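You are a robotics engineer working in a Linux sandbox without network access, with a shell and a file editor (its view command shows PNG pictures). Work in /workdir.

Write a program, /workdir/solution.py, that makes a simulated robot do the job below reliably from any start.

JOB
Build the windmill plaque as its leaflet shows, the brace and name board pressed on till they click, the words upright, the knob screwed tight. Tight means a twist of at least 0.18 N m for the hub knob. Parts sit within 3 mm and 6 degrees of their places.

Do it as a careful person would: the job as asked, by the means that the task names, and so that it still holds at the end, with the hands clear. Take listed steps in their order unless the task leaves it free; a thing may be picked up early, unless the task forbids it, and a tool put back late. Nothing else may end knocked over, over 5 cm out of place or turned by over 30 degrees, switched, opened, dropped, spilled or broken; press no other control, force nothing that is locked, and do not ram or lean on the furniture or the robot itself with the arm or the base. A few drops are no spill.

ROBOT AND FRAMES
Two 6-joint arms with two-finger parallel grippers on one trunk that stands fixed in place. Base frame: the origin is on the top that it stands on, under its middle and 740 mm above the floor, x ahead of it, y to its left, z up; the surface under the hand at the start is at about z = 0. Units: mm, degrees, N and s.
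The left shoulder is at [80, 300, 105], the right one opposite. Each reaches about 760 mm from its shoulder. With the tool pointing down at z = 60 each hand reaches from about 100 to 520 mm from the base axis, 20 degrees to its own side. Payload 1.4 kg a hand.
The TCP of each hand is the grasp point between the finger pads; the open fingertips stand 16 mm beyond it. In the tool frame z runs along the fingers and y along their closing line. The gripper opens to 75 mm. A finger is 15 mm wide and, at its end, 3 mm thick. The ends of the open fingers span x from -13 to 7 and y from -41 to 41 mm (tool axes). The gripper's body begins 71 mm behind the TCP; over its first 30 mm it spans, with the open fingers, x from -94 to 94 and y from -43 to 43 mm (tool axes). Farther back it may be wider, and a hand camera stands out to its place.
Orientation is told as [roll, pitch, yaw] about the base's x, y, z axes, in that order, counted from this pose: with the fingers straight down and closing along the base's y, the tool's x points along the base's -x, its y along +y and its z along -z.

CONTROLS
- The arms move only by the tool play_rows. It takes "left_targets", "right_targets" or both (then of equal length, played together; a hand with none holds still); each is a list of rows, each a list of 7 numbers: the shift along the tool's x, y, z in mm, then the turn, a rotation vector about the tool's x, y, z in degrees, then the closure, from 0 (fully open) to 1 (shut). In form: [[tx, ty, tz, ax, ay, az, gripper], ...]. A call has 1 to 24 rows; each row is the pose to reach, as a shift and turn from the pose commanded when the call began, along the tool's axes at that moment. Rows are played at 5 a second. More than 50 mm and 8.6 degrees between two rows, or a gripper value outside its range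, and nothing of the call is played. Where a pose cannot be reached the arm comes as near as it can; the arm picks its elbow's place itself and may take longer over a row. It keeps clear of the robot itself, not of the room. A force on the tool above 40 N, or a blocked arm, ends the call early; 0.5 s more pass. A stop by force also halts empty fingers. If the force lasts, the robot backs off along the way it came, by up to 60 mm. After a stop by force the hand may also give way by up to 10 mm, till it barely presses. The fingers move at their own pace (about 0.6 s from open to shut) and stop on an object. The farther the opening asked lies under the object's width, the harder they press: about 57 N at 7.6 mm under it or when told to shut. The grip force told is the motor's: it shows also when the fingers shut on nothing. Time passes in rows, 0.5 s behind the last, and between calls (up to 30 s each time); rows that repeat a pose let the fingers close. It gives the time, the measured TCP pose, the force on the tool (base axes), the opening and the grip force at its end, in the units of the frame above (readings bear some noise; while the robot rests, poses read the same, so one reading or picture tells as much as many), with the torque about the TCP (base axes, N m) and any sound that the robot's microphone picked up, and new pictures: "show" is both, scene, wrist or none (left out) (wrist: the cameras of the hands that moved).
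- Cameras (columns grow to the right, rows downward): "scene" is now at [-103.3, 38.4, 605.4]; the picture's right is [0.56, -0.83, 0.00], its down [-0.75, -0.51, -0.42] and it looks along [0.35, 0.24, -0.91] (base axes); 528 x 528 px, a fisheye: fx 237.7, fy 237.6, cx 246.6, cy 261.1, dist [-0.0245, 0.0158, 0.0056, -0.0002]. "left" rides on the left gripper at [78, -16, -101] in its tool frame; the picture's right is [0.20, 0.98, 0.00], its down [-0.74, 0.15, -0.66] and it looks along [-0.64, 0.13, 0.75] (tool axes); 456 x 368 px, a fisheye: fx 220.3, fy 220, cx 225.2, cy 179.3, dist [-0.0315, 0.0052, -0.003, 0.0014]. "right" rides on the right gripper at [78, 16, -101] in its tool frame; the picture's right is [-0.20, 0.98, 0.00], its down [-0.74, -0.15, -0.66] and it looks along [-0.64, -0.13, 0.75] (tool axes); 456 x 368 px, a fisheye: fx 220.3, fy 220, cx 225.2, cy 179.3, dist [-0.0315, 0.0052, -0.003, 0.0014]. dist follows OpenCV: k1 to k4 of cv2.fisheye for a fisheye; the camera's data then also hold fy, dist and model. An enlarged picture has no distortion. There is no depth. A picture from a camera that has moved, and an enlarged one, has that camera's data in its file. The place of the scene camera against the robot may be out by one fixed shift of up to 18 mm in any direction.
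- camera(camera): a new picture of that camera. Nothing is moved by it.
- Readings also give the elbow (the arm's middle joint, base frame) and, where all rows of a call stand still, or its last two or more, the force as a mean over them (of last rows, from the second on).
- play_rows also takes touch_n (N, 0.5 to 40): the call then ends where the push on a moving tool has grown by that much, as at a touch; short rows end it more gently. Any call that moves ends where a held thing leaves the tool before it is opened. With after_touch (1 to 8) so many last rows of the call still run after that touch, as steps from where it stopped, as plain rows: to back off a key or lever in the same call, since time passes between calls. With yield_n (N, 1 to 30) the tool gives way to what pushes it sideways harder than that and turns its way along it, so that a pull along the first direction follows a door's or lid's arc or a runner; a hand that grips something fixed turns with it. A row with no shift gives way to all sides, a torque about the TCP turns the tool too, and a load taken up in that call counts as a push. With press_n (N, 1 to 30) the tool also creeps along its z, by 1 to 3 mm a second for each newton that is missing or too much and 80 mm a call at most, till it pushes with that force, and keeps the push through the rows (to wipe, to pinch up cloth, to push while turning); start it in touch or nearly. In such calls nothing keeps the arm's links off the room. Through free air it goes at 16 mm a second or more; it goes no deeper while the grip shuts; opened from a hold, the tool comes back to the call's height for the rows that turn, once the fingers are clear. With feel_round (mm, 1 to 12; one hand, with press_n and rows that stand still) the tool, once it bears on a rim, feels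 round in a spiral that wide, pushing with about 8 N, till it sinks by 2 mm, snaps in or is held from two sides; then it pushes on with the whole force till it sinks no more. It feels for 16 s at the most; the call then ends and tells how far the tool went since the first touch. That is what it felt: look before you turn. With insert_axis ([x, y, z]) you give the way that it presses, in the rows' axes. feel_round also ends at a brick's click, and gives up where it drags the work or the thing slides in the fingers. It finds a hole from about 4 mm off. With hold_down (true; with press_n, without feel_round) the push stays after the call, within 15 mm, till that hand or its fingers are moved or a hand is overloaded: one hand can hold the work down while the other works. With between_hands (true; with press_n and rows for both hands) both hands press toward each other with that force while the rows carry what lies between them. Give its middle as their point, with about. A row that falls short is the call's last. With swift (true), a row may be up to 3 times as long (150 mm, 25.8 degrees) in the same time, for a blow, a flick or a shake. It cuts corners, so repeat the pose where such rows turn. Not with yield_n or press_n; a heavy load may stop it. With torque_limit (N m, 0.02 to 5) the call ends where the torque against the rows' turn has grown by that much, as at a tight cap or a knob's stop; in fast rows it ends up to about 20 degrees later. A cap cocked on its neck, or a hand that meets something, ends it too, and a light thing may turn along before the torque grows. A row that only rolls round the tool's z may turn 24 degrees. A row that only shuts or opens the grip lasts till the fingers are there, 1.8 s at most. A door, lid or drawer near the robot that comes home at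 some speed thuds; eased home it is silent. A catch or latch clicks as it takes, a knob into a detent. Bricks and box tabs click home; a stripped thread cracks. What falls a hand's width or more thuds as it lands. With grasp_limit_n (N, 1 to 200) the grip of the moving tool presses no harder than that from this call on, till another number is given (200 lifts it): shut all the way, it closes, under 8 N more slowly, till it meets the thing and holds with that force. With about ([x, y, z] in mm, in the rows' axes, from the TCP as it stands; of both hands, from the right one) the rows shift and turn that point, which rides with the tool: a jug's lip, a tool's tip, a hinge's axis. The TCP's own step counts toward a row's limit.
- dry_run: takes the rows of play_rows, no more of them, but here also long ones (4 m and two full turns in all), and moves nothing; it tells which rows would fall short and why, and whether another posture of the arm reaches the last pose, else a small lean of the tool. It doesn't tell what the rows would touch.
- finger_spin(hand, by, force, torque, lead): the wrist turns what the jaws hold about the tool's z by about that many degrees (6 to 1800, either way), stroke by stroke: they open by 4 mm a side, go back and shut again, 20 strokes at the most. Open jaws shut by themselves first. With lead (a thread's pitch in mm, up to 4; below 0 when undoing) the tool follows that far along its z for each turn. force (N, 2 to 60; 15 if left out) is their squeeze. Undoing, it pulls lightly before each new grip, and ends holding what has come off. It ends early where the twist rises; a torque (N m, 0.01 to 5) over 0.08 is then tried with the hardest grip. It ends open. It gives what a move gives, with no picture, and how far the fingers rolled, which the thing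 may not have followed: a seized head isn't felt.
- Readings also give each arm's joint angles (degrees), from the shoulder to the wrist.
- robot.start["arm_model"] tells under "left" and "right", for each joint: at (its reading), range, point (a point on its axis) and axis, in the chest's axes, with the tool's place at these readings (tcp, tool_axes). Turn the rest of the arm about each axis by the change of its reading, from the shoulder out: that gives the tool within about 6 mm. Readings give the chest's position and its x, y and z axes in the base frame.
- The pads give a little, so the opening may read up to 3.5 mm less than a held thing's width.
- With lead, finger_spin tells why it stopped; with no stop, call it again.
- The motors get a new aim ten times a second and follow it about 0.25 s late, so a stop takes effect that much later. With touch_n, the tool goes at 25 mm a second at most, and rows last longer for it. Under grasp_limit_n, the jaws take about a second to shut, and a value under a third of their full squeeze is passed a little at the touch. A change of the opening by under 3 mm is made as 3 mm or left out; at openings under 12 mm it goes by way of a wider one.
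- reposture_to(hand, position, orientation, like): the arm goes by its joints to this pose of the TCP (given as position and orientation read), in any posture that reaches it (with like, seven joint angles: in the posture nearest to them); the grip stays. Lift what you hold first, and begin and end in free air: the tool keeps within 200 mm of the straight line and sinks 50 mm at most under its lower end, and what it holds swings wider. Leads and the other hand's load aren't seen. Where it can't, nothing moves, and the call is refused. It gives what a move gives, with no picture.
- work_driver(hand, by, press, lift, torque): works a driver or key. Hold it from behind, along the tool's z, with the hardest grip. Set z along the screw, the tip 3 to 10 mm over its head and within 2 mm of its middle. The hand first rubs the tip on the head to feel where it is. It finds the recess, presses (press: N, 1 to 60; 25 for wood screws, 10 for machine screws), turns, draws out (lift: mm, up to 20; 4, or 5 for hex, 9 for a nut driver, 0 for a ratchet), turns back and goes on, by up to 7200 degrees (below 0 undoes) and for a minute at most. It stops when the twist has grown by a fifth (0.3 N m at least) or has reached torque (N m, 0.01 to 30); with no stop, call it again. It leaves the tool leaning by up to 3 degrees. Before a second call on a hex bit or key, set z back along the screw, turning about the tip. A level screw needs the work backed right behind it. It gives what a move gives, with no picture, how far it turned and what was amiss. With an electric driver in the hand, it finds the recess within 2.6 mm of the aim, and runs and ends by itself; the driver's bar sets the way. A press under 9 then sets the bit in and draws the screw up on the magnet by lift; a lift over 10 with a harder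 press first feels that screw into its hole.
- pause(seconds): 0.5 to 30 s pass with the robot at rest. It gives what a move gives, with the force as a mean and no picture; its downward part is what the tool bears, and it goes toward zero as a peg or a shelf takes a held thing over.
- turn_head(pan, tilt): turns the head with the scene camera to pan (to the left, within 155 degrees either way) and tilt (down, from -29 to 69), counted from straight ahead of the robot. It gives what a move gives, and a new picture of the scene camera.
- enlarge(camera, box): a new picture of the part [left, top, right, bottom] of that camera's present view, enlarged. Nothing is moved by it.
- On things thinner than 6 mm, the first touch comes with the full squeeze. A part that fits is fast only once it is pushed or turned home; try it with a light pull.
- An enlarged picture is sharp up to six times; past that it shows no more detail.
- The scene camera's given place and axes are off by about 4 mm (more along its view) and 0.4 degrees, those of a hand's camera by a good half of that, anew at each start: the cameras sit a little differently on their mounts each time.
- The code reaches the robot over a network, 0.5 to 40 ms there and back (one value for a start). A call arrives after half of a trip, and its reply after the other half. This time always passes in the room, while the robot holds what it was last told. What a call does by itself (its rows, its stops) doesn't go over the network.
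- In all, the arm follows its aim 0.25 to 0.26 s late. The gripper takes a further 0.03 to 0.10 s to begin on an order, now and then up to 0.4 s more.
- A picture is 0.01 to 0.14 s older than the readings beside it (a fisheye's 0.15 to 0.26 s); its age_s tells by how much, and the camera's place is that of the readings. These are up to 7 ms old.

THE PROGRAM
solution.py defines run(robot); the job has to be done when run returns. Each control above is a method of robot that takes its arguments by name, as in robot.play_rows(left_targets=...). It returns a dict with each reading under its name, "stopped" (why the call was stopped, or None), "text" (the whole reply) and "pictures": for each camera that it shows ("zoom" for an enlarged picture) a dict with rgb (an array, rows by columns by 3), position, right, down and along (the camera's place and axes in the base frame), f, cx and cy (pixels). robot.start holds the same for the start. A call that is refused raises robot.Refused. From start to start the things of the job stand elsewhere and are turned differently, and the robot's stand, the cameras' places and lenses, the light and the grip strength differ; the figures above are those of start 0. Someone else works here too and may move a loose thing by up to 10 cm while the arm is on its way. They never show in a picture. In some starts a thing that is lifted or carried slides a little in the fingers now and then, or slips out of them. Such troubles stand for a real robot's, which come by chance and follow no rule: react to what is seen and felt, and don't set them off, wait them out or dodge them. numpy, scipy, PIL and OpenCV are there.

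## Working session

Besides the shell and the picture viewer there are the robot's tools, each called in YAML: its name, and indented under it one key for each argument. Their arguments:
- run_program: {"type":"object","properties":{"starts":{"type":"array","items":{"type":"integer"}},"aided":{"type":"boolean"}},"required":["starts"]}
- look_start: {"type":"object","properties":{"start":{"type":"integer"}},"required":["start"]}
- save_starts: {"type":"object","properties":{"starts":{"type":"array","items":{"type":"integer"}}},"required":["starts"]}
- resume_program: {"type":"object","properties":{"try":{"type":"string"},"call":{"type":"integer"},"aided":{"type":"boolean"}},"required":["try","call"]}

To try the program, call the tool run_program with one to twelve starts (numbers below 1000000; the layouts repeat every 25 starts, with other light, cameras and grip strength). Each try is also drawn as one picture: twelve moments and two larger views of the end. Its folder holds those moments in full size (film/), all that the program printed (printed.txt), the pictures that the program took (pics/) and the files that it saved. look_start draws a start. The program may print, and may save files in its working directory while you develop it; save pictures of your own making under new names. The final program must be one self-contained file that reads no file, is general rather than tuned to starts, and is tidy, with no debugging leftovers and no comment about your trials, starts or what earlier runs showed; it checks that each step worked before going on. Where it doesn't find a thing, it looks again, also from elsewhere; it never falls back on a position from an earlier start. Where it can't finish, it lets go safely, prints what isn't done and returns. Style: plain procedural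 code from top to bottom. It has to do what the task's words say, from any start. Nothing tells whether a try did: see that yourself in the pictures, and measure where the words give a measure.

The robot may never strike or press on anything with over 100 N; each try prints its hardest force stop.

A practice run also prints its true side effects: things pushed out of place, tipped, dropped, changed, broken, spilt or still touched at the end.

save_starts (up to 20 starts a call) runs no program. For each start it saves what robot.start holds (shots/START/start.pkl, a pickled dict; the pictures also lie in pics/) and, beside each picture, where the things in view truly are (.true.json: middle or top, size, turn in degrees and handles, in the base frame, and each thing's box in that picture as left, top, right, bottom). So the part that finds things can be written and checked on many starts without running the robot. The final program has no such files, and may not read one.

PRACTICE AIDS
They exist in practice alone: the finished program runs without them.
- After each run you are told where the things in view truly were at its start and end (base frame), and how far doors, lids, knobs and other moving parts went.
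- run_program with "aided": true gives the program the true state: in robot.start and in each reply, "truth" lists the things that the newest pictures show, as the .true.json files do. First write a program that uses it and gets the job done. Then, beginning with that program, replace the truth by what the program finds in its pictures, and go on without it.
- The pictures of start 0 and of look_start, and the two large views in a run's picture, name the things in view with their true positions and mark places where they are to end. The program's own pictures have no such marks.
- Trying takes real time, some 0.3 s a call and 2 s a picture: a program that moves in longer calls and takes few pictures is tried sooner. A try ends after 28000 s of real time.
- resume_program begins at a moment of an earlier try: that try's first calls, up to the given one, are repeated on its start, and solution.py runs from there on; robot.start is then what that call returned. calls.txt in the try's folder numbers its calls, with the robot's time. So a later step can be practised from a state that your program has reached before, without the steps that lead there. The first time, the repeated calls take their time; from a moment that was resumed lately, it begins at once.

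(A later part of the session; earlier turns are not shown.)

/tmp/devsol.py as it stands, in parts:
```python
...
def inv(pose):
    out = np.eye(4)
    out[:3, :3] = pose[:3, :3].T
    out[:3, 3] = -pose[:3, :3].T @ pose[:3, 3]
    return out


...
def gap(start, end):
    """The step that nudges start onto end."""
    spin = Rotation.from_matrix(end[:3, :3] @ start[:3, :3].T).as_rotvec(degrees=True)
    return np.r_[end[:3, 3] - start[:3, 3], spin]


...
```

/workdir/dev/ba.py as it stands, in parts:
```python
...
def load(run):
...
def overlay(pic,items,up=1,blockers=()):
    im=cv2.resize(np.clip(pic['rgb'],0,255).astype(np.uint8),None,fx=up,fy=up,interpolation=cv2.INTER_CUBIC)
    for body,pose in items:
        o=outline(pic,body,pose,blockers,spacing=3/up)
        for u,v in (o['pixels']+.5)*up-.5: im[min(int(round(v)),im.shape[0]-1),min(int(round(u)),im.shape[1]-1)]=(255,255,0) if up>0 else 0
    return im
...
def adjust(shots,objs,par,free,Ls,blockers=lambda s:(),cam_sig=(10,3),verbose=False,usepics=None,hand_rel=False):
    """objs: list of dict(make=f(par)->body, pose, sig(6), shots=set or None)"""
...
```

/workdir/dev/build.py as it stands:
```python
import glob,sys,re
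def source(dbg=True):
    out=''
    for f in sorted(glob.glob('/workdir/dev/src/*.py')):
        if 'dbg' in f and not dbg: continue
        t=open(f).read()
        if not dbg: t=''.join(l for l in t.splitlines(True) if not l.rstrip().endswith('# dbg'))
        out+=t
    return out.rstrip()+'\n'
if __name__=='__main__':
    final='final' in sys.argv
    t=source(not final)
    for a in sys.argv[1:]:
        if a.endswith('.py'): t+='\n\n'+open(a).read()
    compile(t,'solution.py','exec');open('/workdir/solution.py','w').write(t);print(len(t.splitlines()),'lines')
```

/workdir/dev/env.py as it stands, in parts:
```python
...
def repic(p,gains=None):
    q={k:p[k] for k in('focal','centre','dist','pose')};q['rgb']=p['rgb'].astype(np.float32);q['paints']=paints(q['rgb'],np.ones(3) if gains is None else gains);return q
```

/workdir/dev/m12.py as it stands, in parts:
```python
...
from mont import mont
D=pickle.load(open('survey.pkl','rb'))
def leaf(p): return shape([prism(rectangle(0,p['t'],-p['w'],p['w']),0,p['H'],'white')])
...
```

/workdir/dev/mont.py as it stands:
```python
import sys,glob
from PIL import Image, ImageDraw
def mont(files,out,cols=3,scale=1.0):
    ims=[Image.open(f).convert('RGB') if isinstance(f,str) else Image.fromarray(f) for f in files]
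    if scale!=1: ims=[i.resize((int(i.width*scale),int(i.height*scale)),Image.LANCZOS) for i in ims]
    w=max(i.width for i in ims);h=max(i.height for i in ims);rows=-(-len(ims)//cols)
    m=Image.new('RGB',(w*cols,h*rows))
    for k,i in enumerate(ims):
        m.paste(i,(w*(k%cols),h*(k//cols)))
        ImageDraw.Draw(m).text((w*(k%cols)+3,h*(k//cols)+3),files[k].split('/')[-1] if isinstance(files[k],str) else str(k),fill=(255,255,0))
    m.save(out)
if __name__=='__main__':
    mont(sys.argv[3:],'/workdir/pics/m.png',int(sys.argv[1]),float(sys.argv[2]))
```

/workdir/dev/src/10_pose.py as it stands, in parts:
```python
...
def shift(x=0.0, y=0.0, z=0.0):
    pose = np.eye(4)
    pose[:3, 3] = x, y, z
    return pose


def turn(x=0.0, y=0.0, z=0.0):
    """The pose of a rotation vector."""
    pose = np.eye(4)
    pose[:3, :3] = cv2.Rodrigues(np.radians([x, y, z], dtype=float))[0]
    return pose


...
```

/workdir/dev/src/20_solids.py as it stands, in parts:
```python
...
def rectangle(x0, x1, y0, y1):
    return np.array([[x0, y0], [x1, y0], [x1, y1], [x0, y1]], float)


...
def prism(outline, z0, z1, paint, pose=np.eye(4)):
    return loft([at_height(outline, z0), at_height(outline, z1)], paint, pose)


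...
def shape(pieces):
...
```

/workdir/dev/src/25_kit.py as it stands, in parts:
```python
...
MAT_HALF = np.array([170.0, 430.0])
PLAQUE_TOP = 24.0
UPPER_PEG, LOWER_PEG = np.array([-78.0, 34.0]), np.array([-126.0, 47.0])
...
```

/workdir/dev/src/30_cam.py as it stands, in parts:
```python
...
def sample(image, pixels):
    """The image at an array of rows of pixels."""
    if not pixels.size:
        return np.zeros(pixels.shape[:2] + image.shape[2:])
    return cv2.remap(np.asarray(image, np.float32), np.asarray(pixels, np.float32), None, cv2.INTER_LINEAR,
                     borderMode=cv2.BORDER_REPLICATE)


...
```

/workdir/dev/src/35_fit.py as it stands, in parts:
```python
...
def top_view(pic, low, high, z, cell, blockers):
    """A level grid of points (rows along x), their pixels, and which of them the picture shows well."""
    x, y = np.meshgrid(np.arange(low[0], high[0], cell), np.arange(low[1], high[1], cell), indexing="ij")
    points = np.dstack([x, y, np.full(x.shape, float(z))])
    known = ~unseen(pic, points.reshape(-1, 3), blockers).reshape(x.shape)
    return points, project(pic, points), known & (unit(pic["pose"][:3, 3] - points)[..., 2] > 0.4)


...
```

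View /workdir/pics/m.png

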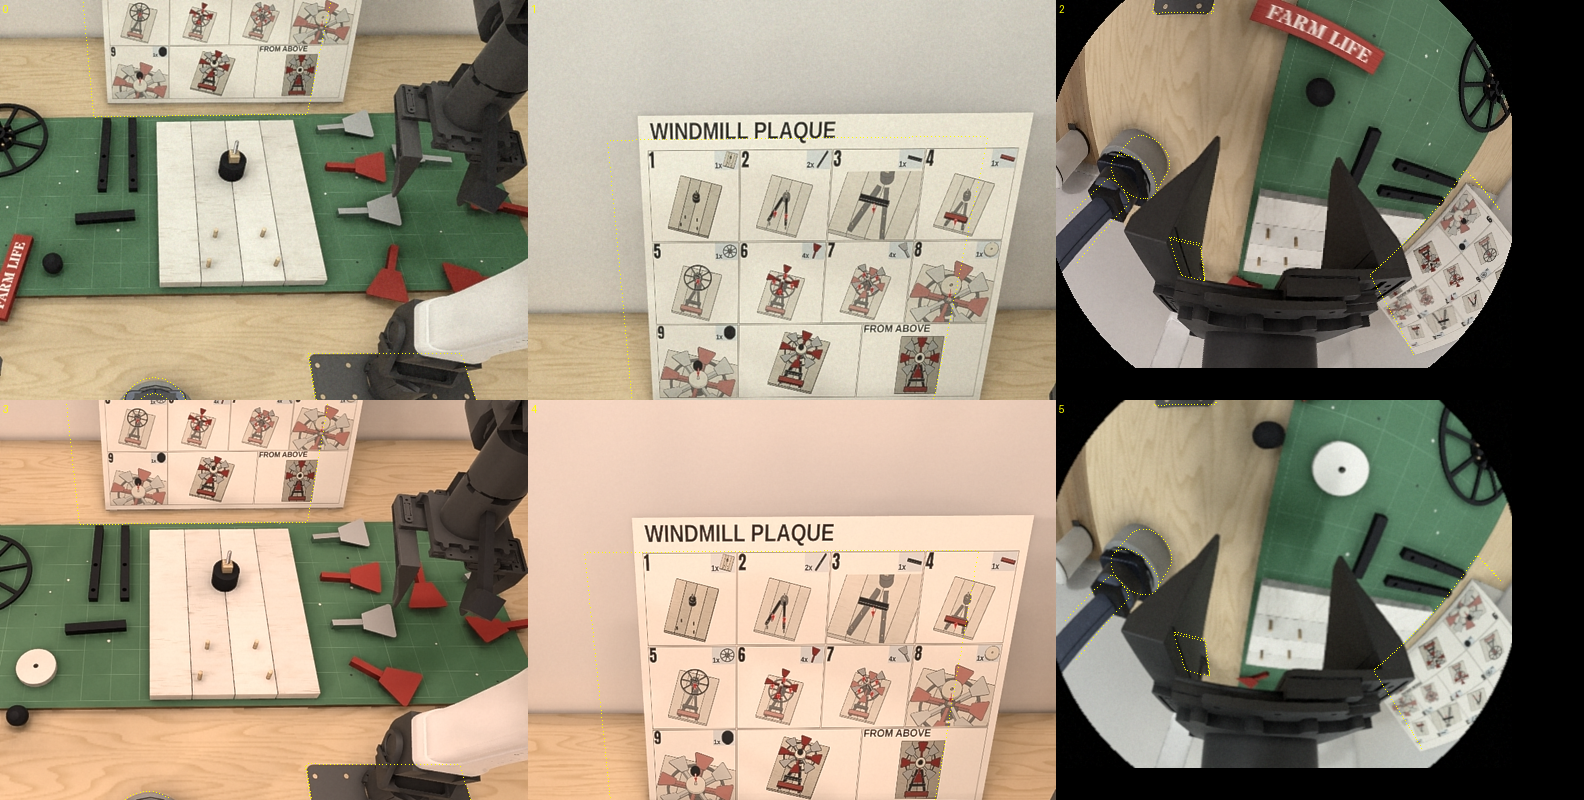

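```bash
cd /workdir/dev; sed -i 's/^PLAQUE_TOP = 24.0/PLAQUE_TOP = 25.0/' src/25_kit.py; cat > t2.py <<'E'
from env import *
import ba
D=pickle.load(open('survey.pkl','rb'));ims=[]
def leaf(p): return ba.shape([ba.prism(ba.rectangle(0,p['t'],-p['w'],p['w']),0,p['H'],'white')])
for run in D:
    s=D[run]['shots'][0];M=s['mat'];pic=repic(s['pics'][2])
    P,px,kn=top_view(pic,M[:2,3]+[175,-400],M[:2,3]+[300,400],0,1,[]);w=(sample(pic['paints']['white'],px)>.5)&kn
    w=cv2.morphologyEx(w.astype(np.uint8),cv2.MORPH_CLOSE,np.ones((9,9)))
    n,lab,st,_=cv2.connectedComponentsWithStats(w);k=1+st[1:,4].argmax();m=lab==k
    x0=np.percentile(m.argmax(0)[m.any(0)],30);ys=np.flatnonzero(m[int(x0)+8]);T=shift(M[0,3]+175+x0,M[1,3]-400+(ys[0]+ys[-1])/2,0)
    S=[q for q in D[run]['shots'] if q['fit'][0]>.45]
    for q in S:
        q['prior']=q['pose'].copy()
        for p in q['pics']: p['rgb']=p['rgb'].astype(np.float32)
    par=dict(t=4,w=(ys[-1]-ys[0])/2,H=320);ob=[dict(make=leaf,pose=T@turn(y=15),sig=[3,3,.1,.1,8,1])]
    ba.adjust(S[:1],ob,par,['w','H'],[30,30,20,16,12,8,6],ba.fblock,cam_sig=(.1,.02),usepics=lambda i:i in(0,2,4))
    ba.adjust(S,ob,par,['w','H'],[12,8,6,4,4],ba.fblock,cam_sig=(.1,.02),usepics=lambda i:i in(0,2,4))
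    print(run,gap(np.eye(4),inv(M)@ob[0]['pose']))
    if len(ims)<3: ims+=[ba.overlay(s['pics'][4],[(leaf(par),ob[0]['pose'])])]
mont(ims,'/workdir/pics/m.png',3,.8)
E
python3 t2.py | paste - - -
```

```text
w=212.00(0.14), H=302.66(0.16)	w=211.88(0.11), H=302.72(0.13)	009_start2 [212.21  -9.36  -8.78   0.16  29.4   -0.76]
w=212.02(0.14), H=302.58(0.16)	w=211.86(0.12), H=302.67(0.13)	009_start4 [208.53 -36.34  -8.87  -0.09  29.37  -0.04]
w=212.09(0.14), H=302.69(0.15)	w=211.93(0.11), H=302.66(0.12)	009_start6 [199.79 -20.31  -8.77  -0.27  29.39   1.16]
w=211.97(0.14), H=302.58(0.15)	w=212.04(0.11), H=302.81(0.12)	009_start12 [215.7  -18.27  -8.8    0.    29.47   0.13]
w=206.91(0.14), H=294.96(0.18)	w=207.39(0.11), H=295.71(0.13)	009_start15 [183.41  -8.3   -9.18   0.48  33.35  -1.06]
w=212.18(0.13), H=302.76(0.16)	w=212.21(0.11), H=302.93(0.13)	009_start16 [218.27  12.22  -8.82   0.31  29.45  -1.43]
w=210.07(0.15), H=297.99(0.22)	w=210.54(0.11), H=300.48(0.15)	009_start19 [204.69 -13.1   -8.92  -0.18  31.34   0.09]
w=212.14(0.17), H=302.96(0.17)	w=212.18(0.14), H=302.35(0.13)	010_start0 [206.61 -13.22  -8.64  -0.59  29.12   0.32]
w=199.70(0.19), H=296.72(0.15)	w=203.20(0.17), H=296.21(0.12)	010_start3 [179.34 -15.19  -9.19  -0.16  29.94   0.47]
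w=212.38(0.18), H=294.62(0.28)	w=211.41(0.17), H=292.42(0.24)	010_start8 [177.68  -9.1   -8.99  -0.56  39.41   0.18]
w=212.33(0.16), H=302.88(0.17)	w=212.17(0.14), H=302.40(0.13)	010_start10 [201.73  -8.7   -8.76  -0.11  29.29  -1.24]
```

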